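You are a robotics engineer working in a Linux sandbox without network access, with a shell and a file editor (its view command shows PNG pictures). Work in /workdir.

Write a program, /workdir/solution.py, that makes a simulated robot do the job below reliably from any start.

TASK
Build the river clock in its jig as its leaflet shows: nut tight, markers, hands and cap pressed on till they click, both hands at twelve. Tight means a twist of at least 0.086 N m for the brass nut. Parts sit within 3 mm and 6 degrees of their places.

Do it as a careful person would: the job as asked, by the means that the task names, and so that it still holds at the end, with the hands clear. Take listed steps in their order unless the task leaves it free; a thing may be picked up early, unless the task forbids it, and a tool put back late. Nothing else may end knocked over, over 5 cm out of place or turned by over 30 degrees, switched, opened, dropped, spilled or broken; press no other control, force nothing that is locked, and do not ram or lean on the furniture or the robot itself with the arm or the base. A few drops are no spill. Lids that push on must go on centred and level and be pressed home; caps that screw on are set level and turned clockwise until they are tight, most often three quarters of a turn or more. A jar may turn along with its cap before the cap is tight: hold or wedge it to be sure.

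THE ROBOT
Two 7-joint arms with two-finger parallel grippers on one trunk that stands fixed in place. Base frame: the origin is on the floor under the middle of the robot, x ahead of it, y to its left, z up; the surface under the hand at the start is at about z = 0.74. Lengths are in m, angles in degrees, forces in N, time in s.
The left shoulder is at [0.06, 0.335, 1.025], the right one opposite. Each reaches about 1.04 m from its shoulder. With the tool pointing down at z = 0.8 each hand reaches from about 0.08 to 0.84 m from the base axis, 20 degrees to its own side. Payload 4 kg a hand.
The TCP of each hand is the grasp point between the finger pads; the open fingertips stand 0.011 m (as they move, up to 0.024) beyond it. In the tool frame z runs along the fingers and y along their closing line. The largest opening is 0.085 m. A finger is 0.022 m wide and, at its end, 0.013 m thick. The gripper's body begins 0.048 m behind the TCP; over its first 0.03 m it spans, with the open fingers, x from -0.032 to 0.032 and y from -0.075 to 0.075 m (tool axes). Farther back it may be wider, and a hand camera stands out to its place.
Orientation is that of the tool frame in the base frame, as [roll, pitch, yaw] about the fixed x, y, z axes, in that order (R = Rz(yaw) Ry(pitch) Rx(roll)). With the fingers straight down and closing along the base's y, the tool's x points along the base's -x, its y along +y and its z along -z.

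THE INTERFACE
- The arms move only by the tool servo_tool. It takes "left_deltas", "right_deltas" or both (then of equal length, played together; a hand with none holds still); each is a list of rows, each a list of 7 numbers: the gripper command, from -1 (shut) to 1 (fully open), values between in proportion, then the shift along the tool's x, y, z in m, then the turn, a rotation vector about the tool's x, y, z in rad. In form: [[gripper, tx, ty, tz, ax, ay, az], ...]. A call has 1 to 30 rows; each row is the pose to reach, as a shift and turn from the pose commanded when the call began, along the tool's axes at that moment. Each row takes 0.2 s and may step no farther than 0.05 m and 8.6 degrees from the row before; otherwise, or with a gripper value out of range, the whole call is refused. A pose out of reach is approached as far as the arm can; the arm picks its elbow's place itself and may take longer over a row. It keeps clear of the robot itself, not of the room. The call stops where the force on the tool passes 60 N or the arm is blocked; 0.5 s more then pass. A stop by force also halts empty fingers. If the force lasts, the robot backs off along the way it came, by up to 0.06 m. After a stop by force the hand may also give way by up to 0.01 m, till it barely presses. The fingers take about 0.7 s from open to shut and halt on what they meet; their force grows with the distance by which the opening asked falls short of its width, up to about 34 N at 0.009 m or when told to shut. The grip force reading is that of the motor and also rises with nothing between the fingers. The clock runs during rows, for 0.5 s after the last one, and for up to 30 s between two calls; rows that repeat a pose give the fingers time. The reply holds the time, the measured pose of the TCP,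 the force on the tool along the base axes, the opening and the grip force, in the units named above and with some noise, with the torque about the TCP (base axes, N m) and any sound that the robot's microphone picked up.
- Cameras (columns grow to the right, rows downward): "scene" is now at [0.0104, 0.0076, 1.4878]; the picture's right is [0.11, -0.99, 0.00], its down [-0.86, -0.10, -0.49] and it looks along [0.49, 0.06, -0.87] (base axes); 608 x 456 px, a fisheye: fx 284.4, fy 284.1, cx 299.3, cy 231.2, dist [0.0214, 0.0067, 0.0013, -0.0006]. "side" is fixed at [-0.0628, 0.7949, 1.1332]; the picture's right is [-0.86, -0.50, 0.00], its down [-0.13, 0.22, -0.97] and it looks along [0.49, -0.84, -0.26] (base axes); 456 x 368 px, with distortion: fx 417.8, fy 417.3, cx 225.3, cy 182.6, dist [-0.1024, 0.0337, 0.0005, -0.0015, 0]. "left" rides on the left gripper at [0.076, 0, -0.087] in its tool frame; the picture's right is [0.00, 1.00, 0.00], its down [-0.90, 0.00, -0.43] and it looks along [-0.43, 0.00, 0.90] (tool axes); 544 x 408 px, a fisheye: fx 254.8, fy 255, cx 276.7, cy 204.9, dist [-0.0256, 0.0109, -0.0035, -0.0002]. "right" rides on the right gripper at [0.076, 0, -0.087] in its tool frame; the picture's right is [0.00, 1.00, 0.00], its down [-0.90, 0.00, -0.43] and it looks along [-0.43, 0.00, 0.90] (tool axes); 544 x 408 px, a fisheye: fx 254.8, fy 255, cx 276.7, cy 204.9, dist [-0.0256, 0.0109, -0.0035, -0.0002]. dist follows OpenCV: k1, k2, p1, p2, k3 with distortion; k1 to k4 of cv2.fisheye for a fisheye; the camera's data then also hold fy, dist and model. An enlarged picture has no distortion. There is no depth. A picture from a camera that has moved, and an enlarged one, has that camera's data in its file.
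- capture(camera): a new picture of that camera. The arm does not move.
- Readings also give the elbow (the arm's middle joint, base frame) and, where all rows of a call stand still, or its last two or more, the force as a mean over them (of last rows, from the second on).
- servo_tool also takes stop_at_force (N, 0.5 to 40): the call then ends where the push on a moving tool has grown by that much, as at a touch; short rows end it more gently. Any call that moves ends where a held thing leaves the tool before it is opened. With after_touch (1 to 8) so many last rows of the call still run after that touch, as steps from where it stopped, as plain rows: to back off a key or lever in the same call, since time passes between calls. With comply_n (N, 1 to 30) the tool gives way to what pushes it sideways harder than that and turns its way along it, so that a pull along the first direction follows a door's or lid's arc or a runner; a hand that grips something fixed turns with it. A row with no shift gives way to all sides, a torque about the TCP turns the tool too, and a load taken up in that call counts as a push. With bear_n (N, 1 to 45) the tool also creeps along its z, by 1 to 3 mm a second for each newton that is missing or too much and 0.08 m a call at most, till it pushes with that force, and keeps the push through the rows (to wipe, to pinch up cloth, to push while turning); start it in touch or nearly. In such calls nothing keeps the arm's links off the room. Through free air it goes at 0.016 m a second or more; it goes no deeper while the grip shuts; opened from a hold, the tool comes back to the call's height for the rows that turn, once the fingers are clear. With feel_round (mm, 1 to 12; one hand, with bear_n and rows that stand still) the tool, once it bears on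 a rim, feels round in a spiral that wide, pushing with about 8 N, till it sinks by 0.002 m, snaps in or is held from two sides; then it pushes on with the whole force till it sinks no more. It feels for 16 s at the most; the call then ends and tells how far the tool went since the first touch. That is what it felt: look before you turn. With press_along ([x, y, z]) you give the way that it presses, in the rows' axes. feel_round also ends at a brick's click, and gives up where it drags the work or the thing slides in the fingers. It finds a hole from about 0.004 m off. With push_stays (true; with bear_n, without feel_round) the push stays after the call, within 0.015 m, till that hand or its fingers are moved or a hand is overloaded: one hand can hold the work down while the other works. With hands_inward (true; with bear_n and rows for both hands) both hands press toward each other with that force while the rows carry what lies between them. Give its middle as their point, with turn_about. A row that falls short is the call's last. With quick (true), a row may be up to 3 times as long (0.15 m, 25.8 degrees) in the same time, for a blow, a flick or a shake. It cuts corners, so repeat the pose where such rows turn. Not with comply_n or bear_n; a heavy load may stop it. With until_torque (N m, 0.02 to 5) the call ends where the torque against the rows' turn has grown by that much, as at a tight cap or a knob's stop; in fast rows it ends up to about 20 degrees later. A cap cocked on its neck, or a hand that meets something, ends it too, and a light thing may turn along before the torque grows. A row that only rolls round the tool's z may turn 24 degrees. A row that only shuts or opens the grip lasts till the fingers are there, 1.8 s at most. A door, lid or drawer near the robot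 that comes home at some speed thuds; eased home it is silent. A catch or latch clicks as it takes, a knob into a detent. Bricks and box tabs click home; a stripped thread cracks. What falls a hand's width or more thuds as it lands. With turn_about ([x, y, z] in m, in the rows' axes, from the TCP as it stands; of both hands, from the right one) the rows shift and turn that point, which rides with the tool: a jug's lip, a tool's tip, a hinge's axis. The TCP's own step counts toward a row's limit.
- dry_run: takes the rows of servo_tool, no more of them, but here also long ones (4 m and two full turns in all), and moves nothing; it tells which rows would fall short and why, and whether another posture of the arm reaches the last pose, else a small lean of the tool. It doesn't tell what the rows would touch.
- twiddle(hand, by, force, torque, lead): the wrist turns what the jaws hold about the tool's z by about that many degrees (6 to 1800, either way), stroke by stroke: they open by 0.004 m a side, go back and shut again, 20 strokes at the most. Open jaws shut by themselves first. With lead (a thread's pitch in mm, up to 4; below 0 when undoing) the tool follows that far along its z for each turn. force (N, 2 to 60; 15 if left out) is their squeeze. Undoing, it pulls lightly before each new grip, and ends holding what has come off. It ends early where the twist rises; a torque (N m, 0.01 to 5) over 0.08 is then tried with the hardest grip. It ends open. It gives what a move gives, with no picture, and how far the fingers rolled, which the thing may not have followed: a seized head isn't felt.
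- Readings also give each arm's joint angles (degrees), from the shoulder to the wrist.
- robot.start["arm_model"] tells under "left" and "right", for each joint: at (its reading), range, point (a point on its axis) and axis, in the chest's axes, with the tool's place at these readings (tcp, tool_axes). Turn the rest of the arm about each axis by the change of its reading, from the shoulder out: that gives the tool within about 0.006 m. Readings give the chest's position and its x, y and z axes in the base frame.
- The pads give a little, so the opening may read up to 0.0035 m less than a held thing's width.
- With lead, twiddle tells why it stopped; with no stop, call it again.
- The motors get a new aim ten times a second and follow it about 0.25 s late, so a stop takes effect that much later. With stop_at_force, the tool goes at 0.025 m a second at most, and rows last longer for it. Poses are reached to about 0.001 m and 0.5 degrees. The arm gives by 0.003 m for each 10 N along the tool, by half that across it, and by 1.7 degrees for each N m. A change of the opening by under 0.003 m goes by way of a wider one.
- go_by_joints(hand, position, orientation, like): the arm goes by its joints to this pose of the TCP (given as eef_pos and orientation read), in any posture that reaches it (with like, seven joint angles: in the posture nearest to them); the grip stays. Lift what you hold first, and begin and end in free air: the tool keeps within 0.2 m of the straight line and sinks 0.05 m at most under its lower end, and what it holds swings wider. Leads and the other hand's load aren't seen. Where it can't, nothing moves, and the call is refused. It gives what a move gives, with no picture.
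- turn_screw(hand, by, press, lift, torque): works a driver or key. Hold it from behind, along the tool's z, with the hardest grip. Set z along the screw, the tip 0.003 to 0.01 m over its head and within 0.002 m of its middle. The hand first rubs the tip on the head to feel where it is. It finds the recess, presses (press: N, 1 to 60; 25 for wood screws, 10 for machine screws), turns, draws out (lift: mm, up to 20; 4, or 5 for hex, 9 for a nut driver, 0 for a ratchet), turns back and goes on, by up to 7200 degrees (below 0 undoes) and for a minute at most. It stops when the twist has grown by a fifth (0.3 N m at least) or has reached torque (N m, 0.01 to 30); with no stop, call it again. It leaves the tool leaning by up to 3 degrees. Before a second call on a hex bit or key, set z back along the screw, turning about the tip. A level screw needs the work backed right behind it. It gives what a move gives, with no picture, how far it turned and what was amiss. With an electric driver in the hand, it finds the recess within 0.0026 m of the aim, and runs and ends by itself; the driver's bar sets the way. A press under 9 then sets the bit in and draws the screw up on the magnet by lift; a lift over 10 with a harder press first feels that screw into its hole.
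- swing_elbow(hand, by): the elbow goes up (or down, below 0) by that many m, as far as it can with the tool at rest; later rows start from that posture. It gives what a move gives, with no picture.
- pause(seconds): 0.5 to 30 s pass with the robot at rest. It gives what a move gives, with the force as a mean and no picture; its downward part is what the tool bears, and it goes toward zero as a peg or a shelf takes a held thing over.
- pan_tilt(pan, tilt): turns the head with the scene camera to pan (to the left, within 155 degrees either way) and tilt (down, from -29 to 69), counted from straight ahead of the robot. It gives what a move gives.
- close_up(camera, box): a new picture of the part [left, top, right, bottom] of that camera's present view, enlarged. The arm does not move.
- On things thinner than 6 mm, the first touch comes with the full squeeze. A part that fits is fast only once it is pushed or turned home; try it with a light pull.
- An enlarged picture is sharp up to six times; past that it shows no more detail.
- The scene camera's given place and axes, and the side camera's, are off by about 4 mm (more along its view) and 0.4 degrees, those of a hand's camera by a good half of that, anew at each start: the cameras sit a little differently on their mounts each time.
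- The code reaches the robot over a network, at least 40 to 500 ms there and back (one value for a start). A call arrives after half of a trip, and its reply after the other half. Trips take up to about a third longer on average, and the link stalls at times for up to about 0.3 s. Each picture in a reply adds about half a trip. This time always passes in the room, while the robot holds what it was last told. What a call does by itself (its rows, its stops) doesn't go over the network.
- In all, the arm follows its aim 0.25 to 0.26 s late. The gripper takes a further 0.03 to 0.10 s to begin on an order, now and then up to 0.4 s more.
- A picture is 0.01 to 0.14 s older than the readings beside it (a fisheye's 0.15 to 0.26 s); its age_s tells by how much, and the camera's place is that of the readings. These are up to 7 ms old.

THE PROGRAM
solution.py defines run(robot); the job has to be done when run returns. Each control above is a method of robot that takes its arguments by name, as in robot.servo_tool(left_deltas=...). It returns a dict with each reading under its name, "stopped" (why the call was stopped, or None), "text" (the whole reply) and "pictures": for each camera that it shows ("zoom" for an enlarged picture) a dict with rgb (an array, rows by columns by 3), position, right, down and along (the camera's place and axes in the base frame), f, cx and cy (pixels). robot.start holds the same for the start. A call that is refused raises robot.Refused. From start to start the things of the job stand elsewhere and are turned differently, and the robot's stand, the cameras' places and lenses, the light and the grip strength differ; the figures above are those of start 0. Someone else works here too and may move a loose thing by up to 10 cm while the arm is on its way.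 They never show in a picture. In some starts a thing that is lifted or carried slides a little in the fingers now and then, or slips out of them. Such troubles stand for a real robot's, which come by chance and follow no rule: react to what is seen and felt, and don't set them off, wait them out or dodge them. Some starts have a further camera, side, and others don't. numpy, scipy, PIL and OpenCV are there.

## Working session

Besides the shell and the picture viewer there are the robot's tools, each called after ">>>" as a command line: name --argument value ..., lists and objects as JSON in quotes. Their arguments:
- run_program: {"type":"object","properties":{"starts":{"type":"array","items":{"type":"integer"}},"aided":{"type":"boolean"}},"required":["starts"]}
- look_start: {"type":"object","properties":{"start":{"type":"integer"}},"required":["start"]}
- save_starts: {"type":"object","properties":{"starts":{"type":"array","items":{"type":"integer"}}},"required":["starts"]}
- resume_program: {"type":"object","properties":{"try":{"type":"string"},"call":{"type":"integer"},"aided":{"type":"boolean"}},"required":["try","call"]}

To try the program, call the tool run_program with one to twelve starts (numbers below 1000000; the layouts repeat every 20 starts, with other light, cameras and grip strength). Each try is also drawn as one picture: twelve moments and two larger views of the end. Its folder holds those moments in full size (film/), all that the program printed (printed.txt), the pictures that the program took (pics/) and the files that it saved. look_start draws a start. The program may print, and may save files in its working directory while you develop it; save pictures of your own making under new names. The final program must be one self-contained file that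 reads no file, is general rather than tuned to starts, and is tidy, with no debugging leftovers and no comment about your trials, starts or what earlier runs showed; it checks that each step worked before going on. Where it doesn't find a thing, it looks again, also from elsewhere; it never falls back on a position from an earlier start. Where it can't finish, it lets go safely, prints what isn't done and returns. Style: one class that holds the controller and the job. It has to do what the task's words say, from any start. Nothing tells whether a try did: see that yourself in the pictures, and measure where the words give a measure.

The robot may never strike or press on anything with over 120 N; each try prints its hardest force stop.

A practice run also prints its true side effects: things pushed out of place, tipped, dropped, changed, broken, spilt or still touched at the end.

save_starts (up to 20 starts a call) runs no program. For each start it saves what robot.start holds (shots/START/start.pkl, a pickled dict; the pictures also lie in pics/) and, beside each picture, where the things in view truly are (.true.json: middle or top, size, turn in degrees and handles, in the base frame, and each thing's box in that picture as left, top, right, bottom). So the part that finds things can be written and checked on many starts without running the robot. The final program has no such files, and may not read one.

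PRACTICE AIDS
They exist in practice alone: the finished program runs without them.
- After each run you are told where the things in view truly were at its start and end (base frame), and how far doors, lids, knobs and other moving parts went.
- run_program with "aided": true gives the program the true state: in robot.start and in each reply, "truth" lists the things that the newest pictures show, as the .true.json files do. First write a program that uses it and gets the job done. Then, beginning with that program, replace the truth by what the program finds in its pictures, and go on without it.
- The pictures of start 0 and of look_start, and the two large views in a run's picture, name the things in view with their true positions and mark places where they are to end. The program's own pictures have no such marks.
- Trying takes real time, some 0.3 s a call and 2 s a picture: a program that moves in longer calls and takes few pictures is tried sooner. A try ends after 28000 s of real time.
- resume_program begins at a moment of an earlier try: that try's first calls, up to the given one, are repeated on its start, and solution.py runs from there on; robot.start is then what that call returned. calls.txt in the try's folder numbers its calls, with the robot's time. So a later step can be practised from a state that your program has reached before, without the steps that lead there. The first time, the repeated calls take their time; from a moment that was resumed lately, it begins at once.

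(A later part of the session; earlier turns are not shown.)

>>> run_program --starts '[42,45,48,51,43,46,49,52,41,44,47,50]'

```text
start 42: the program ran to its end; ended at 765 s after 392 calls; force stops 0; side effects: none; picture: runs/050_start42/film.png
truly, at the start (base frame, m): clock movement middle [0.388, 0.263, 0.772], turned -76.0 degrees; river dial middle [0.599, 0.29, 0.799], turned -100.0 degrees; rubber washer middle [0.554, -0.144, 0.757], turned -60.0 degrees; steel washer middle [0.499, -0.176, 0.757], turned -60.0 degrees; brass hour marker middle [0.36, -0.106, 0.755], turned -85.0 degrees; maple hour marker middle [0.364, -0.143, 0.755], turned -85.0 degrees; maple hour marker middle [0.367, -0.181, 0.755], turned -85.0 degrees; brass hour marker middle [0.37, -0.219, 0.755], turned -85.0 degrees; maple hour marker middle [0.374, -0.257, 0.755], turned -85.0 degrees; maple hour marker middle [0.377, -0.295, 0.755], turned -85.0 degrees; brass hour marker middle [0.402, -0.102, 0.755], turned -85.0 degrees; maple hour marker middle [0.405, -0.14, 0.755], turned -85.0 degrees; maple hour marker middle [0.409, -0.177, 0.755], turned -85.0 degrees; brass hour marker middle [0.412, -0.215, 0.755], turned -85.0 degrees; maple hour marker middle [0.416, -0.253, 0.755], turned -85.0 degrees; maple hour marker middle [0.419, -0.291, 0.755], turned -85.0 degrees
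truly, at the end (base frame, m): clock movement middle [0.466, 0.071, 0.821], turned -90.0 degrees; river dial middle [0.471, 0.071, 0.817], turned -88.0 degrees; rubber washer middle [0.465, 0.07, 0.806], turned 66.0 degrees; steel washer middle [0.481, -0.003, 0.827], turned -78.0 degrees; brass hour marker middle [0.36, -0.106, 0.755], turned -85.0 degrees; maple hour marker middle [0.364, -0.143, 0.755], turned -85.0 degrees; maple hour marker middle [0.367, -0.181, 0.755], turned -85.0 degrees; brass hour marker middle [0.37, -0.219, 0.755], turned -85.0 degrees; maple hour marker middle [0.374, -0.257, 0.755], turned -85.0 degrees; maple hour marker middle [0.377, -0.295, 0.755], turned -85.0 degrees; brass hour marker middle [0.402, -0.102, 0.755], turned -85.0 degrees; maple hour marker middle [0.405, -0.14, 0.755], turned -85.0 degrees; maple hour marker middle [0.409, -0.177, 0.755], turned -85.0 degrees; brass hour marker middle [0.412, -0.215, 0.755], turned -85.0 degrees; maple hour marker middle [0.416, -0.253, 0.755], turned -85.0 degrees; maple hour marker middle [0.419, -0.291, 0.755], turned -85.0 degrees
rubber washer: forced drop
rubber washer: forced drop
steel washer: forced drop
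steel washer: the fingers missed it
steel washer: the fingers missed it
steel washer: it isn't to be seen
steel washer: the fingers missed it
steel washer: the right arm: stopped in row 4 (right hand): the held thing left the tool; the commanded pose is now the measured one
steel washer: forced drop
steel washer: the right arm: stopped in row 3 (right hand): the held thing left the tool; the commanded pose is now the measured one
steel washer: forced drop
Not done: steel washer, nut, dial check
t 765.0 calls 392

start 45: the program ran to its end; ended at 890 s after 302 calls; force stops 0; side effects: none; picture: runs/050_start45/film.png
truly, at the start (base frame, m): clock movement middle [0.377, 0.261, 0.772], turned -109.0 degrees; river dial middle [0.549, 0.27, 0.799], turned -120.0 degrees; rubber washer middle [0.672, -0.15, 0.757], turned -113.0 degrees; steel washer middle [0.613, -0.126, 0.757], turned -113.0 degrees; brass hour marker middle [0.348, -0.092, 0.755], turned -77.0 degrees; maple hour marker middle [0.356, -0.129, 0.755], turned -77.0 degrees; maple hour marker middle [0.364, -0.167, 0.755], turned -77.0 degrees; brass hour marker middle [0.373, -0.204, 0.755], turned -77.0 degrees; maple hour marker middle [0.381, -0.241, 0.755], turned -77.0 degrees; maple hour marker middle [0.389, -0.278, 0.755], turned -77.0 degrees; brass hour marker middle [0.388, -0.083, 0.755], turned -77.0 degrees; maple hour marker middle [0.397, -0.12, 0.755], turned -77.0 degrees; maple hour marker middle [0.405, -0.157, 0.755], turned -77.0 degrees; brass hour marker middle [0.414, -0.194, 0.755], turned -77.0 degrees; maple hour marker middle [0.422, -0.231, 0.755], turned -77.0 degrees; maple hour marker middle [0.43, -0.268, 0.755], turned -77.0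 degrees
truly, at the end (base frame, m): clock movement middle [0.466, 0.07, 0.821], turned -90.0 degrees; river dial middle [0.472, 0.07, 0.817], turned -90.0 degrees; rubber washer middle [0.465, 0.07, 0.806], turned -175.0 degrees; steel washer middle [0.629, -0.09, 0.745], turned 174.0 degrees; brass hour marker middle [0.348, -0.092, 0.755], turned -77.0 degrees; maple hour marker middle [0.356, -0.129, 0.755], turned -77.0 degrees; maple hour marker middle [0.364, -0.167, 0.755], turned -77.0 degrees; brass hour marker middle [0.373, -0.204, 0.755], turned -77.0 degrees; maple hour marker middle [0.381, -0.241, 0.755], turned -77.0 degrees; maple hour marker middle [0.389, -0.278, 0.755], turned -77.0 degrees; brass hour marker middle [0.388, -0.083, 0.755], turned -77.0 degrees; maple hour marker middle [0.397, -0.12, 0.755], turned -77.0 degrees; maple hour marker middle [0.405, -0.157, 0.755], turned -77.0 degrees; brass hour marker middle [0.414, -0.194, 0.755], turned -77.0 degrees; maple hour marker middle [0.422, -0.231, 0.755], turned -77.0 degrees; maple hour marker middle [0.43, -0.268, 0.755], turned -77.0 degrees
rubber washer: forced drop
rubber washer: forced drop
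steel washer: forced drop
steel washer: the fingers missed it
steel washer: the right arm: stopped in row 3 (right hand): the held thing left the tool; the commanded pose is now the measured one
steel washer: the fingers met something on their way down
steel washer: the fingers met something on their way down
steel washer: the fingers met something on their way down
steel washer: the fingers met something on their way down
steel washer: the fingers met something on their way down
steel washer: the right arm: stopped in row 2 (right hand): the arm was blocked (upper arm on something outside); the commanded pose is now the measured one
Not done: steel washer, nut, dial check
t 889.3 calls 302

start 48: the program ran to its end; ended at 997 s after 418 calls; force stops 0; side effects: none; picture: runs/050_start48/film.png
truly, at the start (base frame, m): clock movement middle [0.359, 0.274, 0.772], turned -77.0 degrees; river dial middle [0.534, 0.338, 0.799], turned -65.0 degrees; rubber washer middle [0.632, -0.119, 0.757], turned -93.0 degrees; steel washer middle [0.568, -0.115, 0.757], turned -93.0 degrees; brass hour marker middle [0.403, -0.109, 0.755], turned -99.0 degrees; maple hour marker middle [0.398, -0.147, 0.755], turned -99.0 degrees; maple hour marker middle [0.392, -0.184, 0.755], turned -99.0 degrees; brass hour marker middle [0.386, -0.222, 0.755], turned -99.0 degrees; maple hour marker middle [0.38, -0.259, 0.755], turned -99.0 degrees; maple hour marker middle [0.374, -0.297, 0.755], turned -99.0 degrees; brass hour marker middle [0.445, -0.116, 0.755], turned -99.0 degrees; maple hour marker middle [0.439, -0.153, 0.755], turned -99.0 degrees; maple hour marker middle [0.433, -0.191, 0.755], turned -99.0 degrees; brass hour marker middle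 [0.427, -0.228, 0.755], turned -99.0 degrees; maple hour marker middle [0.422, -0.266, 0.755], turned -99.0 degrees; maple hour marker middle [0.416, -0.303, 0.755], turned -99.0 degrees
truly, at the end (base frame, m): clock movement middle [0.465, 0.07, 0.821], turned -90.0 degrees; river dial middle [0.471, 0.071, 0.817], turned -88.0 degrees; rubber washer middle [0.465, 0.071, 0.806], turned -119.0 degrees; steel washer middle [0.465, 0.071, 0.827], turned -156.0 degrees; brass hour marker middle [0.403, -0.109, 0.755], turned -99.0 degrees; maple hour marker middle [0.398, -0.147, 0.755], turned -99.0 degrees; maple hour marker middle [0.392, -0.184, 0.755], turned -99.0 degrees; brass hour marker middle [0.386, -0.222, 0.755], turned -99.0 degrees; maple hour marker middle [0.38, -0.259, 0.755], turned -99.0 degrees; maple hour marker middle [0.374, -0.297, 0.755], turned -99.0 degrees; brass hour marker middle [0.445, -0.116, 0.755], turned -99.0 degrees; maple hour marker middle [0.439, -0.153, 0.755], turned -99.0 degrees; maple hour marker middle [0.433, -0.191, 0.755], turned -99.0 degrees; brass hour marker middle [0.427, -0.228, 0.755], turned -99.0 degrees; maple hour marker middle [0.422, -0.266, 0.755], turned -99.0 degrees; maple hour marker middle [0.416, -0.303, 0.755], turned -99.0 degrees
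rubber washer: forced drop
steel washer: forced drop
steel washer: forced drop
steel washer: the fingers missed it
steel washer: the fingers missed it
steel washer: the fingers missed it
steel washer: the fingers missed it
steel washer: the fingers missed it
steel washer: forced drop
nut: forced drop
nut: forced drop
The clock is built.
t 997.4 calls 418

start 51: the program ran to its end; ended at 882 s after 345 calls; force stops 0; side effects: none; picture: runs/050_start51/film.png
truly, at the start (base frame, m): clock movement middle [0.357, 0.216, 0.772], turned -95.0 degrees; river dial middle [0.495, 0.409, 0.799], turned -56.0 degrees; rubber washer middle [0.592, -0.105, 0.757], turned -90.0 degrees; steel washer middle [0.528, -0.105, 0.757], turned -90.0 degrees; brass hour marker middle [0.348, -0.141, 0.755], turned -69.0 degrees; maple hour marker middle [0.362, -0.176, 0.755], turned -69.0 degrees; maple hour marker middle [0.375, -0.212, 0.755], turned -69.0 degrees; brass hour marker middle [0.389, -0.247, 0.755], turned -69.0 degrees; maple hour marker middle [0.403, -0.283, 0.755], turned -69.0 degrees; maple hour marker middle [0.416, -0.318, 0.755], turned -69.0 degrees; brass hour marker middle [0.388, -0.126, 0.755], turned -69.0 degrees; maple hour marker middle [0.401, -0.161, 0.755], turned -69.0 degrees; maple hour marker middle [0.415, -0.197, 0.755], turned -69.0 degrees; brass hour marker middle [0.428, -0.232, 0.755], turned -69.0 degrees; maple hour marker middle [0.442, -0.268, 0.755], turned -69.0 degrees; maple hour marker middle [0.455, -0.303, 0.755], turned -69.0 degrees
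truly, at the end (base frame, m): clock movement middle [0.465, 0.07, 0.821], turned -89.0 degrees; river dial middle [0.471, 0.07, 0.817], turned -88.0 degrees; rubber washer middle [0.465, 0.07, 0.806], turned 113.0 degrees; steel washer middle [0.466, 0.07, 0.827], turned -99.0 degrees; brass hour marker middle [0.348, -0.141, 0.755], turned -69.0 degrees; maple hour marker middle [0.362, -0.176, 0.755], turned -69.0 degrees; maple hour marker middle [0.375, -0.212, 0.755], turned -69.0 degrees; brass hour marker middle [0.389, -0.247, 0.755], turned -69.0 degrees; maple hour marker middle [0.403, -0.283, 0.755], turned -69.0 degrees; maple hour marker middle [0.416, -0.318, 0.755], turned -69.0 degrees; brass hour marker middle [0.388, -0.126, 0.755], turned -69.0 degrees; maple hour marker middle [0.401, -0.161, 0.755], turned -69.0 degrees; maple hour marker middle [0.415, -0.197, 0.755], turned -69.0 degrees; brass hour marker middle [0.428, -0.232, 0.755], turned -69.0 degrees; maple hour marker middle [0.442, -0.268, 0.755], turned -69.0 degrees; maple hour marker middle [0.455, -0.303, 0.755], turned -69.0 degrees
rubber washer: forced drop
rubber washer: the fingers missed it
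rubber washer: forced drop
steel washer: forced drop
steel washer: forced drop
nut: forced drop
nut: forced drop
The clock is built.
t 882.4 calls 345

start 43: the program ran to its end; ended at 1853 s after 655 calls; force stops 0; side effects: none; picture: runs/050_start43/film.png
truly, at the start (base frame, m): clock movement middle [0.432, 0.22, 0.772], turned -125.0 degrees; river dial middle [0.416, 0.421, 0.799], turned -124.0 degrees; rubber washer middle [0.609, -0.119, 0.757], turned -93.0 degrees; steel washer middle [0.545, -0.116, 0.757], turned -93.0 degrees; brass hour marker middle [0.351, -0.151, 0.755], turned -80.0 degrees; maple hour marker middle [0.358, -0.188, 0.755], turned -80.0 degrees; maple hour marker middle [0.364, -0.225, 0.755], turned -80.0 degrees; brass hour marker middle [0.371, -0.263, 0.755], turned -80.0 degrees; maple hour marker middle [0.377, -0.3, 0.755], turned -80.0 degrees; maple hour marker middle [0.384, -0.338, 0.755], turned -80.0 degrees; brass hour marker middle [0.392, -0.143, 0.755], turned -80.0 degrees; maple hour marker middle [0.399, -0.181, 0.755], turned -80.0 degrees; maple hour marker middle [0.405, -0.218, 0.755], turned -80.0 degrees; brass hour marker middle [0.412, -0.256, 0.755], turned -80.0 degrees; maple hour marker middle [0.418, -0.293, 0.755], turned -80.0 degrees; maple hour marker middle [0.425, -0.331, 0.755], turned -80.0 degrees
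truly, at the end (base frame, m): clock movement middle [0.465, 0.07, 0.824], turned -90.0 degrees; river dial middle [0.47, 0.07, 0.817], turned -89.0 degrees; rubber washer middle [0.609, -0.119, 0.757], turned -93.0 degrees; steel washer middle [0.465, 0.07, 0.827], turned -126.0 degrees; brass hour marker middle [0.352, -0.15, 0.755], turned -82.0 degrees; maple hour marker middle [0.357, -0.187, 0.755], turned -82.0 degrees; maple hour marker middle [0.361, -0.224, 0.755], turned -68.0 degrees; brass hour marker middle [0.367, -0.263, 0.755], turned -71.0 degrees; maple hour marker middle [0.372, -0.3, 0.755], turned -83.0 degrees; maple hour marker middle [0.377, -0.338, 0.755], turned -83.0 degrees; brass hour marker middle [0.393, -0.144, 0.755], turned -82.0 degrees; maple hour marker middle [0.4, -0.18, 0.755], turned -67.0 degrees; maple hour marker middle [0.404, -0.218, 0.755], turned -68.0 degrees; brass hour marker middle [0.408, -0.256, 0.755], turned -97.0 degrees; maple hour marker middle [0.414, -0.294, 0.755], turned -83.0 degrees; maple hour marker middle [0.419, -0.332, 0.755], turned -84.0 degrees
hour hand: forced drop
hour hand: forced drop
hour hand: it won't stand up
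hour hand: forced drop
hour hand: it slipped out of the fingers
hour hand: it isn't to be seen
hour hand: the fingers met something on their way down
hour hand: the fingers missed it
hour hand: the fingers met something on their way down
Not done: hour hand, minute hand, cap, hand check
t 1853.5 calls 655

start 46: the program ran to its end; ended at 1840 s after 637 calls; force stops 0; side effects: none; picture: runs/050_start46/film.png
truly, at the start (base frame, m): clock movement middle [0.392, 0.244, 0.772], turned -74.0 degrees; river dial middle [0.546, 0.356, 0.799], turned -98.0 degrees; rubber washer middle [0.59, -0.149, 0.757], turned -84.0 degrees; steel washer middle [0.527, -0.156, 0.757], turned -84.0 degrees; brass hour marker middle [0.344, -0.104, 0.755], turned -77.0 degrees; maple hour marker middle [0.353, -0.141, 0.755], turned -77.0 degrees; maple hour marker middle [0.361, -0.178, 0.755], turned -77.0 degrees; brass hour marker middle [0.37, -0.215, 0.755], turned -77.0 degrees; maple hour marker middle [0.379, -0.253, 0.755], turned -77.0 degrees; maple hour marker middle [0.387, -0.29, 0.755], turned -77.0 degrees; brass hour marker middle [0.385, -0.095, 0.755], turned -77.0 degrees; maple hour marker middle [0.394, -0.132, 0.755], turned -77.0 degrees; maple hour marker middle [0.402, -0.169, 0.755], turned -77.0 degrees; brass hour marker middle [0.411, -0.206, 0.755], turned -77.0 degrees; maple hour marker middle [0.419, -0.243, 0.755], turned -77.0 degrees; maple hour marker middle [0.428, -0.28, 0.755], turned -77.0 degrees
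truly, at the end (base frame, m): clock movement middle [0.465, 0.07, 0.824], turned -90.0 degrees; river dial middle [0.47, 0.07, 0.817], turned -89.0 degrees; rubber washer middle [0.59, -0.149, 0.757], turned -84.0 degrees; steel washer middle [0.465, 0.07, 0.827], turned -114.0 degrees; brass hour marker middle [0.345, -0.105, 0.755], turned -78.0 degrees; maple hour marker middle [0.352, -0.143, 0.755], turned -78.0 degrees; maple hour marker middle [0.359, -0.179, 0.755], turned -79.0 degrees; brass hour marker middle [0.367, -0.218, 0.756], turned -60.0 degrees; maple hour marker middle [0.376, -0.254, 0.755], turned -78.0 degrees; maple hour marker middle [0.384, -0.291, 0.755], turned -78.0 degrees; brass hour marker middle [0.386, -0.097, 0.755], turned -78.0 degrees; maple hour marker middle [0.394, -0.134, 0.755], turned -78.0 degrees; maple hour marker middle [0.402, -0.17, 0.755], turned -93.0 degrees; brass hour marker middle [0.41, -0.209, 0.755], turned -79.0 degrees; maple hour marker middle [0.417, -0.245, 0.755], turned -78.0 degrees; maple hour marker middle [0.425, -0.283, 0.755], turned -79.0 degrees
hour hand: forced drop
hour hand: the fingers met something on their way down
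hour hand: the fingers met something on their way down
hour hand: the right arm: stopped in row 5 (right hand): the arm was blocked; the commanded pose is now the measured one
hour hand: it won't stand up
hour hand: the fingers met something on their way down
hour hand: it won't stand up
hour hand: the fingers met something on their way down
hour hand: forced drop
Not done: hour hand, minute hand, cap, hand check
t 1840.4 calls 637

start 49: the program ran to its end; ended at 1419 s after 473 calls; force stops 0; side effects: none; picture: runs/050_start49/film.png
truly, at the start (base frame, m): clock movement middle [0.378, 0.217, 0.772], turned -106.0 degrees; river dial middle [0.572, 0.302, 0.799], turned -122.0 degrees; rubber washer middle [0.616, -0.14, 0.757], turned -83.0 degrees; steel washer middle [0.553, -0.148, 0.757], turned -83.0 degrees; brass hour marker middle [0.404, -0.128, 0.755], turned -90.0 degrees; maple hour marker middle [0.404, -0.166, 0.755], turned -90.0 degrees; maple hour marker middle [0.404, -0.204, 0.755], turned -90.0 degrees; brass hour marker middle [0.404, -0.242, 0.755], turned -90.0 degrees; maple hour marker middle [0.404, -0.28, 0.755], turned -90.0 degrees; maple hour marker middle [0.404, -0.318, 0.755], turned -90.0 degrees; brass hour marker middle [0.446, -0.128, 0.755], turned -90.0 degrees; maple hour marker middle [0.446, -0.166, 0.755], turned -90.0 degrees; maple hour marker middle [0.446, -0.204, 0.755], turned -90.0 degrees; brass hour marker middle [0.446, -0.242, 0.755], turned -90.0 degrees; maple hour marker middle [0.446, -0.28, 0.755], turned -90.0 degrees; maple hour marker middle [0.446, -0.318, 0.755], turned -90.0 degrees
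truly, at the end (base frame, m): clock movement middle [0.465, 0.07, 0.824], turned -90.0 degrees; river dial middle [0.47, 0.071, 0.817], turned -89.0 degrees; rubber washer middle [0.616, -0.14, 0.757], turned -83.0 degrees; steel washer middle [0.465, 0.07, 0.827], turned -112.0 degrees; brass hour marker middle [0.403, -0.128, 0.755], turned -91.0 degrees; maple hour marker middle [0.402, -0.166, 0.755], turned -91.0 degrees; maple hour marker middle [0.402, -0.189, 0.759], turned -146.0 degrees; brass hour marker middle [0.402, -0.241, 0.755], turned -87.0 degrees; maple hour marker middle [0.401, -0.28, 0.755], turned -91.0 degrees; maple hour marker middle [0.401, -0.318, 0.755], turned -90.0 degrees; brass hour marker middle [0.445, -0.128, 0.755], turned -91.0 degrees; maple hour marker middle [0.444, -0.166, 0.755], turned -91.0 degrees; maple hour marker middle [0.445, -0.203, 0.755], turned -108.0 degrees; brass hour marker middle [0.443, -0.243, 0.755], turned -86.0 degrees; maple hour marker middle [0.443, -0.28, 0.755], turned -91.0 degrees; maple hour marker middle [0.443, -0.318, 0.755], turned -91.0 degrees
hour hand: forced drop
hour hand: it won't stand up
hour hand: it won't stand up
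hour hand: the fingers met something on their way down
hour hand: the fingers met something on their way down
hour hand: the fingers met something on their way down
hour hand: the fingers met something on their way down
hour hand: the fingers met something on their way down
hour hand: forced drop
Not done: hour hand, minute hand, cap, hand check
t 1418.7 calls 473

start 52: the program ran to its end; ended at 1329 s after 402 calls; force stops 1, the hardest at 64 N; side effects: none; picture: runs/050_start52/film.png
truly, at the start (base frame, m): clock movement middle [0.372, 0.21, 0.772], turned -83.0 degrees; river dial middle [0.563, 0.255, 0.799], turned -96.0 degrees; rubber washer middle [0.576, -0.135, 0.757], turned -89.0 degrees; steel washer middle [0.512, -0.137, 0.757], turned -89.0 degrees; brass hour marker middle [0.355, -0.109, 0.755], turned -95.0 degrees; maple hour marker middle [0.352, -0.147, 0.755], turned -95.0 degrees; maple hour marker middle [0.349, -0.185, 0.755], turned -95.0 degrees; brass hour marker middle [0.346, -0.222, 0.755], turned -95.0 degrees; maple hour marker middle [0.343, -0.26, 0.755], turned -95.0 degrees; maple hour marker middle [0.34, -0.298, 0.755], turned -95.0 degrees; brass hour marker middle [0.397, -0.112, 0.755], turned -95.0 degrees; maple hour marker middle [0.394, -0.15, 0.755], turned -95.0 degrees; maple hour marker middle [0.391, -0.188, 0.755], turned -95.0 degrees; brass hour marker middle [0.388, -0.226, 0.755], turned -95.0 degrees; maple hour marker middle [0.385, -0.264, 0.755], turned -95.0 degrees; maple hour marker middle [0.382, -0.302, 0.755], turned -95.0 degrees
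truly, at the end (base frame, m): clock movement middle [0.468, 0.068, 0.829], turned 84.0 degrees; river dial middle [0.463, 0.066, 0.823], turned 108.0 degrees; rubber washer middle [0.576, -0.135, 0.757], turned -89.0 degrees; steel washer middle [0.469, 0.068, 0.833], turned -2.0 degrees; brass hour marker middle [0.355, -0.109, 0.755], turned -95.0 degrees; maple hour marker middle [0.352, -0.147, 0.755], turned -95.0 degrees; maple hour marker middle [0.349, -0.185, 0.755], turned -95.0 degrees; brass hour marker middle [0.346, -0.222, 0.755], turned -95.0 degrees; maple hour marker middle [0.343, -0.26, 0.755], turned -95.0 degrees; maple hour marker middle [0.34, -0.298, 0.755], turned -95.0 degrees; brass hour marker middle [0.397, -0.112, 0.755], turned -95.0 degrees; maple hour marker middle [0.394, -0.15, 0.755], turned -95.0 degrees; maple hour marker middle [0.391, -0.188, 0.755], turned -95.0 degrees; brass hour marker middle [0.388, -0.226, 0.755], turned -95.0 degrees; maple hour marker middle [0.385, -0.264, 0.755], turned -95.0 degrees; maple hour marker middle [0.382, -0.302, 0.755], turned -95.0 degrees
nut: the fingers lost it
nut: the fingers lost it
nut: it slipped out of the fingers
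nut: it doesn't sit on the shaft
nut: the fingers met something on their way down
nut: the fingers met something on their way down
nut: the fingers met something on their way down
dial check: the dial doesn't sit right in the jig
dial check: the dial doesn't sit right in the jig
dial check: the dial doesn't sit right in the jig
dial check: the dial doesn't sit right in the jig
dial check: the dial doesn't sit right in the jig
dial check: the dial doesn't sit right in the jig
dial check: the dial doesn't sit right in the jig
dial check: the dial doesn't sit right in the jig
dial check: the dial doesn't sit right in the jig
Not done: dial check, hour hand, minute hand, cap, hand check
t 1328.8 calls 402

start 41: the program ran to its end; ended at 350 s after 174 calls; force stops 0; side effects: none; picture: runs/050_start41/film.png
truly, at the start (base frame, m): clock movement middle [0.38, 0.268, 0.772], turned -82.0 degrees; river dial middle [0.549, 0.302, 0.799], turned -70.0 degrees; rubber washer middle [0.624, -0.129, 0.757], turned -92.0 degrees; steel washer middle [0.56, -0.127, 0.757], turned -92.0 degrees; brass hour marker middle [0.353, -0.059, 0.755], turned -86.0 degrees; maple hour marker middle [0.356, -0.097, 0.755], turned -86.0 degrees; maple hour marker middle [0.359, -0.135, 0.755], turned -86.0 degrees; brass hour marker middle [0.362, -0.173, 0.755], turned -86.0 degrees; maple hour marker middle [0.365, -0.211, 0.755], turned -86.0 degrees; maple hour marker middle [0.368, -0.248, 0.755], turned -86.0 degrees; brass hour marker middle [0.395, -0.056, 0.755], turned -86.0 degrees; maple hour marker middle [0.398, -0.094, 0.755], turned -86.0 degrees; maple hour marker middle [0.401, -0.132, 0.755], turned -86.0 degrees; brass hour marker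 middle [0.404, -0.169, 0.755], turned -86.0 degrees; maple hour marker middle [0.407, -0.207, 0.755], turned -86.0 degrees; maple hour marker middle [0.409, -0.245, 0.755], turned -86.0 degrees
truly, at the end (base frame, m): clock movement middle [0.464, 0.07, 0.821], turned -90.0 degrees; river dial middle [0.549, 0.302, 0.799], turned -70.0 degrees; rubber washer middle [0.465, 0.069, 0.806], turned -78.0 degrees; steel washer middle [0.56, -0.127, 0.757], turned -92.0 degrees; brass hour marker middle [0.353, -0.059, 0.755], turned -86.0 degrees; maple hour marker middle [0.356, -0.097, 0.755], turned -86.0 degrees; maple hour marker middle [0.359, -0.135, 0.755], turned -86.0 degrees; brass hour marker middle [0.362, -0.173, 0.755], turned -86.0 degrees; maple hour marker middle [0.365, -0.211, 0.755], turned -86.0 degrees; maple hour marker middle [0.368, -0.248, 0.755], turned -86.0 degrees; brass hour marker middle [0.395, -0.056, 0.755], turned -86.0 degrees; maple hour marker middle [0.398, -0.094, 0.755], turned -86.0 degrees; maple hour marker middle [0.401, -0.132, 0.755], turned -86.0 degrees; brass hour marker middle [0.404, -0.169, 0.755], turned -86.0 degrees; maple hour marker middle [0.407, -0.207, 0.755], turned -86.0 degrees; maple hour marker middle [0.409, -0.245, 0.755], turned -86.0 degrees
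movement: forced drop
movement: it has to be gripped anew on the bench
movement: forced drop
movement: the left arm: stopped in row 5 (left hand): the held thing left the tool; the commanded pose is now the measured one
movement: forced drop
movement: forced drop
movement: it has to be gripped anew on the bench
rubber washer: forced drop
The clock is built.
t 350.4 calls 174

start 44: the program ran to its end; ended at 595 s after 210 calls; force stops 0; side effects: none; picture: runs/050_start44/film.png
truly, at the start (base frame, m): clock movement middle [0.38, 0.289, 0.772], turned -98.0 degrees; river dial middle [0.546, 0.268, 0.799], turned -111.0 degrees; rubber washer middle [0.614, -0.104, 0.757], turned -90.0 degrees; steel washer middle [0.55, -0.105, 0.757], turned -90.0 degrees; brass hour marker middle [0.375, -0.071, 0.755], turned -98.0 degrees; maple hour marker middle [0.37, -0.108, 0.755], turned -98.0 degrees; maple hour marker middle [0.364, -0.146, 0.755], turned -98.0 degrees; brass hour marker middle [0.358, -0.183, 0.755], turned -98.0 degrees; maple hour marker middle [0.353, -0.221, 0.755], turned -98.0 degrees; maple hour marker middle [0.347, -0.259, 0.755], turned -98.0 degrees; brass hour marker middle [0.417, -0.077, 0.755], turned -98.0 degrees; maple hour marker middle [0.411, -0.114, 0.755], turned -98.0 degrees; maple hour marker middle [0.405, -0.152, 0.755], turned -98.0 degrees; brass hour marker middle [0.4, -0.19, 0.755], turned -98.0 degrees; maple hour marker middle [0.394, -0.227, 0.755], turned -98.0 degrees; maple hour marker middle [0.389, -0.265, 0.755], turned -98.0 degrees
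truly, at the end (base frame, m): clock movement middle [0.465, 0.07, 0.821], turned -90.0 degrees; river dial middle [0.546, 0.268, 0.799], turned -111.0 degrees; rubber washer middle [0.706, 0.047, 0.752], turned -42.0 degrees; steel washer middle [0.55, -0.105, 0.757], turned -90.0 degrees; brass hour marker middle [0.375, -0.071, 0.755], turned -98.0 degrees; maple hour marker middle [0.37, -0.108, 0.755], turned -98.0 degrees; maple hour marker middle [0.364, -0.146, 0.755], turned -98.0 degrees; brass hour marker middle [0.358, -0.183, 0.755], turned -98.0 degrees; maple hour marker middle [0.353, -0.221, 0.755], turned -98.0 degrees; maple hour marker middle [0.347, -0.259, 0.755], turned -98.0 degrees; brass hour marker middle [0.417, -0.077, 0.755], turned -98.0 degrees; maple hour marker middle [0.411, -0.114, 0.755], turned -98.0 degrees; maple hour marker middle [0.405, -0.152, 0.755], turned -98.0 degrees; brass hour marker middle [0.4, -0.19, 0.755], turned -98.0 degrees; maple hour marker middle [0.394, -0.227, 0.755], turned -98.0 degrees; maple hour marker middle [0.389, -0.265, 0.755], turned -98.0 degrees
movement: forced drop
movement: forced drop
movement: forced drop
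movement: forced drop
rubber washer: forced drop
rubber washer: forced drop
rubber washer: the right arm: out of reach
rubber washer: the right arm: out of reach
rubber washer: the fingers missed it
rubber washer: the right arm: out of reach
rubber washer: the right arm: out of reach
rubber washer: the right arm: out of reach
rubber washer: the right arm: out of reach
Not done: rubber washer
t 595.3 calls 210

start 47: the program ran to its end; ended at 375 s after 204 calls; force stops 0; side effects: none; picture: runs/050_start47/film.png
truly, at the start (base frame, m): clock movement middle [0.373, 0.248, 0.772], turned -78.0 degrees; river dial middle [0.552, 0.374, 0.799], turned -110.0 degrees; rubber washer middle [0.643, -0.115, 0.757], turned -101.0 degrees; steel washer middle [0.58, -0.103, 0.757], turned -101.0 degrees; brass hour marker middle [0.406, -0.086, 0.755], turned -99.0 degrees; maple hour marker middle [0.401, -0.124, 0.755], turned -99.0 degrees; maple hour marker middle [0.395, -0.161, 0.755], turned -99.0 degrees; brass hour marker middle [0.389, -0.199, 0.755], turned -99.0 degrees; maple hour marker middle [0.384, -0.236, 0.755], turned -99.0 degrees; maple hour marker middle [0.378, -0.274, 0.755], turned -99.0 degrees; brass hour marker middle [0.448, -0.092, 0.755], turned -99.0 degrees; maple hour marker middle [0.442, -0.13, 0.755], turned -99.0 degrees; maple hour marker middle [0.436, -0.168, 0.755], turned -99.0 degrees; brass hour marker middle [0.431, -0.205, 0.755], turned -99.0 degrees; maple hour marker middle [0.425, -0.243, 0.755], turned -99.0 degrees; maple hour marker middle [0.419, -0.28, 0.755], turned -99.0 degrees
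truly, at the end (base frame, m): clock movement middle [0.465, 0.07, 0.821], turned -90.0 degrees; river dial middle [0.552, 0.374, 0.799], turned -110.0 degrees; rubber washer middle [0.465, 0.07, 0.806], turned -123.0 degrees; steel washer middle [0.58, -0.103, 0.757], turned -101.0 degrees; brass hour marker middle [0.406, -0.086, 0.755], turned -99.0 degrees; maple hour marker middle [0.401, -0.124, 0.755], turned -99.0 degrees; maple hour marker middle [0.395, -0.161, 0.755], turned -99.0 degrees; brass hour marker middle [0.389, -0.199, 0.755], turned -99.0 degrees; maple hour marker middle [0.384, -0.236, 0.755], turned -99.0 degrees; maple hour marker middle [0.378, -0.274, 0.755], turned -99.0 degrees; brass hour marker middle [0.448, -0.092, 0.755], turned -99.0 degrees; maple hour marker middle [0.442, -0.13, 0.755], turned -99.0 degrees; maple hour marker middle [0.436, -0.168, 0.755], turned -99.0 degrees; brass hour marker middle [0.431, -0.205, 0.755], turned -99.0 degrees; maple hour marker middle [0.425, -0.243, 0.755], turned -99.0 degrees; maple hour marker middle [0.419, -0.28, 0.755], turned -99.0 degrees
movement: forced drop
movement: it has to be gripped anew on the bench
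movement: forced drop
movement: it has to be gripped anew on the bench
movement: forced drop
movement: it has to be gripped anew on the bench
movement: forced drop
rubber washer: forced drop
rubber washer: forced drop
The clock is built.
t 374.9 calls 204

start 50: the program ran to its end; ended at 306 s after 140 calls; force stops 0; side effects: none; picture: runs/050_start50/film.png
truly, at the start (base frame, m): clock movement middle [0.375, 0.248, 0.772], turned -102.0 degrees; river dial middle [0.556, 0.268, 0.799], turned -55.0 degrees; rubber washer middle [0.681, -0.099, 0.757], turned -90.0 degrees; steel washer middle [0.617, -0.099, 0.757], turned -90.0 degrees; brass hour marker middle [0.401, -0.085, 0.755], turned -96.0 degrees; maple hour marker middle [0.397, -0.123, 0.755], turned -96.0 degrees; maple hour marker middle [0.393, -0.16, 0.755], turned -96.0 degrees; brass hour marker middle [0.389, -0.198, 0.755], turned -96.0 degrees; maple hour marker middle [0.385, -0.236, 0.755], turned -96.0 degrees; maple hour marker middle [0.381, -0.274, 0.755], turned -96.0 degrees; brass hour marker middle [0.442, -0.089, 0.755], turned -96.0 degrees; maple hour marker middle [0.438, -0.127, 0.755], turned -96.0 degrees; maple hour marker middle [0.434, -0.165, 0.755], turned -96.0 degrees; brass hour marker middle [0.43, -0.203, 0.755], turned -96.0 degrees; maple hour marker middle [0.427, -0.24, 0.755], turned -96.0 degrees; maple hour marker middle [0.423, -0.278, 0.755], turned -96.0 degrees
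truly, at the end (base frame, m): clock movement middle [0.393, 0.255, 0.768], turned -129.0 degrees; river dial middle [0.556, 0.268, 0.799], turned -55.0 degrees; rubber washer middle [0.681, -0.099, 0.757], turned -90.0 degrees; steel washer middle [0.617, -0.099, 0.757], turned -90.0 degrees; brass hour marker middle [0.401, -0.085, 0.755], turned -96.0 degrees; maple hour marker middle [0.397, -0.123, 0.755], turned -96.0 degrees; maple hour marker middle [0.393, -0.16, 0.755], turned -96.0 degrees; brass hour marker middle [0.389, -0.198, 0.755], turned -96.0 degrees; maple hour marker middle [0.385, -0.236, 0.755], turned -96.0 degrees; maple hour marker middle [0.381, -0.274, 0.755], turned -96.0 degrees; brass hour marker middle [0.442, -0.089, 0.755], turned -96.0 degrees; maple hour marker middle [0.438, -0.127, 0.755], turned -96.0 degrees; maple hour marker middle [0.434, -0.165, 0.755], turned -96.0 degrees; brass hour marker middle [0.43, -0.203, 0.755], turned -96.0 degrees; maple hour marker middle [0.427, -0.24, 0.755], turned -96.0 degrees; maple hour marker middle [0.423, -0.278, 0.755], turned -96.0 degrees
movement: forced drop
movement: it has to be gripped anew on the bench
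movement: forced drop
movement: it isn't to be seen
movement: it isn't to be seen
movement: it isn't to be seen
movement: it isn't to be seen
movement: it isn't to be seen
movement: it isn't to be seen
Not done: movement, movement check, rubber washer
t 305.8 calls 140
```

```bash
cd /workdir; grep -c "leant on" runs/050_*/trace.txt | tr '\n' ' '; awk '/ nut after/,0' runs/050_start52/trace.txt | grep -v "CHANGES" | cut -c1-260 | head -48
```

```text
runs/050_start41/trace.txt:0 runs/050_start42/trace.txt:0 runs/050_start43/trace.txt:0 runs/050_start44/trace.txt:0 runs/050_start45/trace.txt:2 runs/050_start46/trace.txt:3 runs/050_start47/trace.txt:0 runs/050_start48/trace.txt:0 runs/050_start49/trace.txt:0 runs/050_start50/trace.txt:0 runs/050_start51/trace.txt:0 runs/050_start52/trace.txt:0 == step 6 nut after call 104
105 t223.9 rise<travel r [466.1 69.2 914.6] 179.9,-0.1,90.1 F[0.9 -0.3 0.3] op43.2
107 t228.8 settle<travel r [581.7 -193.2 811.0] 180.0,-0.2,119.8 F[0.0 0.3 -0.5] op30.0
    FIT#34 see<grasp score 0.44 at [577.4 -189.8 756.0] yaw 120.0 d [-5.1 3.7 0.0] 0.0
109 t231.9 settle<descend r [576.7 -189.8 777.9] 180.0,-0.2,119.8 F[-0.3 -0.8 0.2] op30.0
110 t233.2 grip<take r [576.7 -189.9 777.7] 180.0,-0.2,119.8 F[0.0 0.8 0.3] op17.4
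111 t234.8 rise<bring r [576.9 -189.1 793.4] 179.9,-0.2,119.8 F[0.0 -0.2 -0.4] op17.4
113 t241.2 settle<bring r [464.2 68.6 888.2] 180.1,-0.1,129.8 F[-0.4 -0.4 0.5] op17.4
114 t242.1 settle<bring r [464.2 68.6 888.2] 180.1,-0.1,129.8 F[0.3 0.9 0.2] op17.4
    FIT#35 see<straighten score 0.36 at [465.1 68.2 866.5] yaw 129.8 d [0.7 -0.1 0.0] 0.0
116 t244.2 lower<start_thread r [464.1 69.9 878.2] 180.1,-0.1,129.8 F[-0.1 0.7 -0.6] op17.4
117 t247.9 bear<lower r [463.5 68.8 860.0] 180.1,-0.1,129.8 F[-0.4 -0.1 0.0] op17.4
119 t252.6 bear<lower r [464.8 70.2 855.7] 179.7,0.1,129.8 F[0.1 1.8 4.4] op17.4
121 t270.8 bear<start_thread r [465.1 72.2 855.7] 180.7,0.5,129.4 F[-2.7 0.0 5.4] op17.4 the right tool went since the first touch: [0.0013, 0.0014, -0.0003]
123 t276.8 start_thread<set_nut r [466.5 71.8 854.0] 179.8,-0.1,-10.2 F[-0.4 -4.8 3.3] op17.4
125 t278.8 grip<start_thread r [466.4 71.6 855.0] 180.2,0.0,-10.1 F[-0.5 0.2 0.4] op26.5
127 t311.6 set_nut<timed r [465.2 69.7 854.0] 180.1,0.1,-10.3 F[0.1 -0.1 -0.6] op27.7 fingers rolled: 360.0 strokes: 4
129 t343.9 set_nut<timed r [465.5 69.9 855.8] 180.0,0.0,-10.1 F[-0.1 0.0 0.0] op27.7 fingers rolled: 360.0 strokes: 4
131 t376.1 set_nut<timed r [464.9 70.2 855.0] 179.8,0.2,-10.3 F[-0.7 0.4 0.4] op27.7 fingers rolled: 360.0 strokes: 4
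133 t408.6 set_nut<timed r [464.8 70.5 854.5] 180.0,0.3,-9.8 F[-0.1 0.1 0.5] op27.7 fingers rolled: 360.0 strokes: 4
135 t440.6 set_nut<timed r [464.7 70.7 854.8] 180.5,0.0,-10.3 F[0.4 -0.2 -0.4] op27.7 fingers rolled: 360.0 strokes: 4
137 t472.5 set_nut<timed r [464.3 70.0 855.1] 180.4,0.1,-10.0 F[0.5 0.7 -0.3] op27.7 fingers rolled: 360.0 strokes: 4
139 t506.9 set_nut<timed r [465.2 70.1 861.4] 179.9,0.2,40.2 F[-0.8 -0.7 0.2] op5.1 fingers rolled: 310.0 strokes: 3 stopped: the grip shut on nothing
!!  nut RuntimeError('the fingers lost it')
140 t508.6 rise<park r [466.1 70.0 913.3] 179.9,0.2,40.2 F[0.1 -1.0 -0.1] op30.1
142 t512.4 park<head_views r [450.5 -270.2 1041.0] 179.9,-0.2,90.0 F[0.0 0.4 -0.3] op30.1
146 t520.5 settle<travel r [415.5 -7.8 914.6] 180.0,-0.1,90.0 F[0.0 -0.8 0.2] op30.1
148 t523.5 settle<travel r [546.0 -6.3 916.4] 180.0,-0.1,90.0 F[-0.1 0.6 0.4] op30.1
    TUMBLED#0 NUT ev 114 score 0.68 guess [465.5 68.8 835.5] at [465.7 69.7 830.8] yaw 7 tilt 24 roll 0
    PLAN cost 3 yaw 7 lean -0 later 24 tips [465.7 69.7 828.0] plain True thin False ground 0.828
150 t530.9 settle<travel r [464.9 69.6 922.5] 180.0,0.3,7.1 F[0.1 0.4 -0.8] op30.1
151 t534.0 pick_up<retrieve r [466.5 69.6 865.0] 180.1,0.3,7.1 F[-0.3 0.3 -0.9] op30.1
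152 t536.3 pick_up<retrieve r [465.4 69.6 850.1] 180.1,0.2,7.1 F[-0.4 0.6 0.1] op30.1
153 t537.6 grip<take r [466.1 70.1 852.9] 180.3,0.0,7.2 F[-0.5 0.3 4.2] op18.9
155 t540.1 shift<comes_loose r [466.9 69.9 854.5] 180.0,0.1,7.2 F[-0.3 -0.4 -3.7] op18.9
156 t541.8 comes_loose<pick_up r [466.9 70.0 854.5] 180.0,0.1,7.2 F[0.2 -0.3 -4.2] op18.9
157 t543.3 comes_loose<pick_up r [466.0 70.2 853.0] 180.0,0.0,7.2 F[-0.3 -1.3 -1.4] op18.9
158 t544.4 grip<pick_up r [465.6 69.5 853.9] 180.1,0.0,7.2 F[-0.4 -0.8 -0.8] op29.3
159 t546.5 pick_up<retrieve r [464.1 70.0 921.2] 180.1,0.0,7.2 F[-0.2 1.1 -1.0] op29.3
160 t549.8 park<head_views r [450.4 -269.8 1039.6] 179.9,-0.1,90.0 F[0.5 -0.1 0.5] op29.3
164 t557.4 settle<travel r [506.7 -13.1 916.3] 180.0,0.0,150.0 F[-0.5 -0.4 -0.4] op29.3
166 t560.5 settle<travel r [571.7 101.9 914.8] 180.0,0.0,150.0 F[-0.4 -0.4 -0.2] op29.3
    TUMBLED#1 NUT ev 106 score 0.69 guess [465.5 68.8 835.5] at [466.4 70.2 830.2] yaw 67 tilt 24 roll 0
    PLAN cost 1 yaw 67 lean -0 later 24 tips [466.4 70.2 828.0] plain True thin False ground 0.828
168 t567.3 settle<travel r [465.6 70.1 922.6] 180.1,0.0,67.2 F[0.3 -0.2 0.0] op29.3
169 t570.4 pick_up<retrieve r [466.2 70.6 864.9] 180.0,0.0,67.2 F[0.5 0.7 -0.1] op29.3
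170 t572.7 pick_up<retrieve r [466.8 69.9 849.6] 180.0,0.0,67.2 F[-0.6 0.5 -0.1] op29.3
171 t574.1 grip<take r [465.6 70.1 852.7] 180.0,-0.2,67.2 F[-1.4 1.6 2.7] op18.9
```

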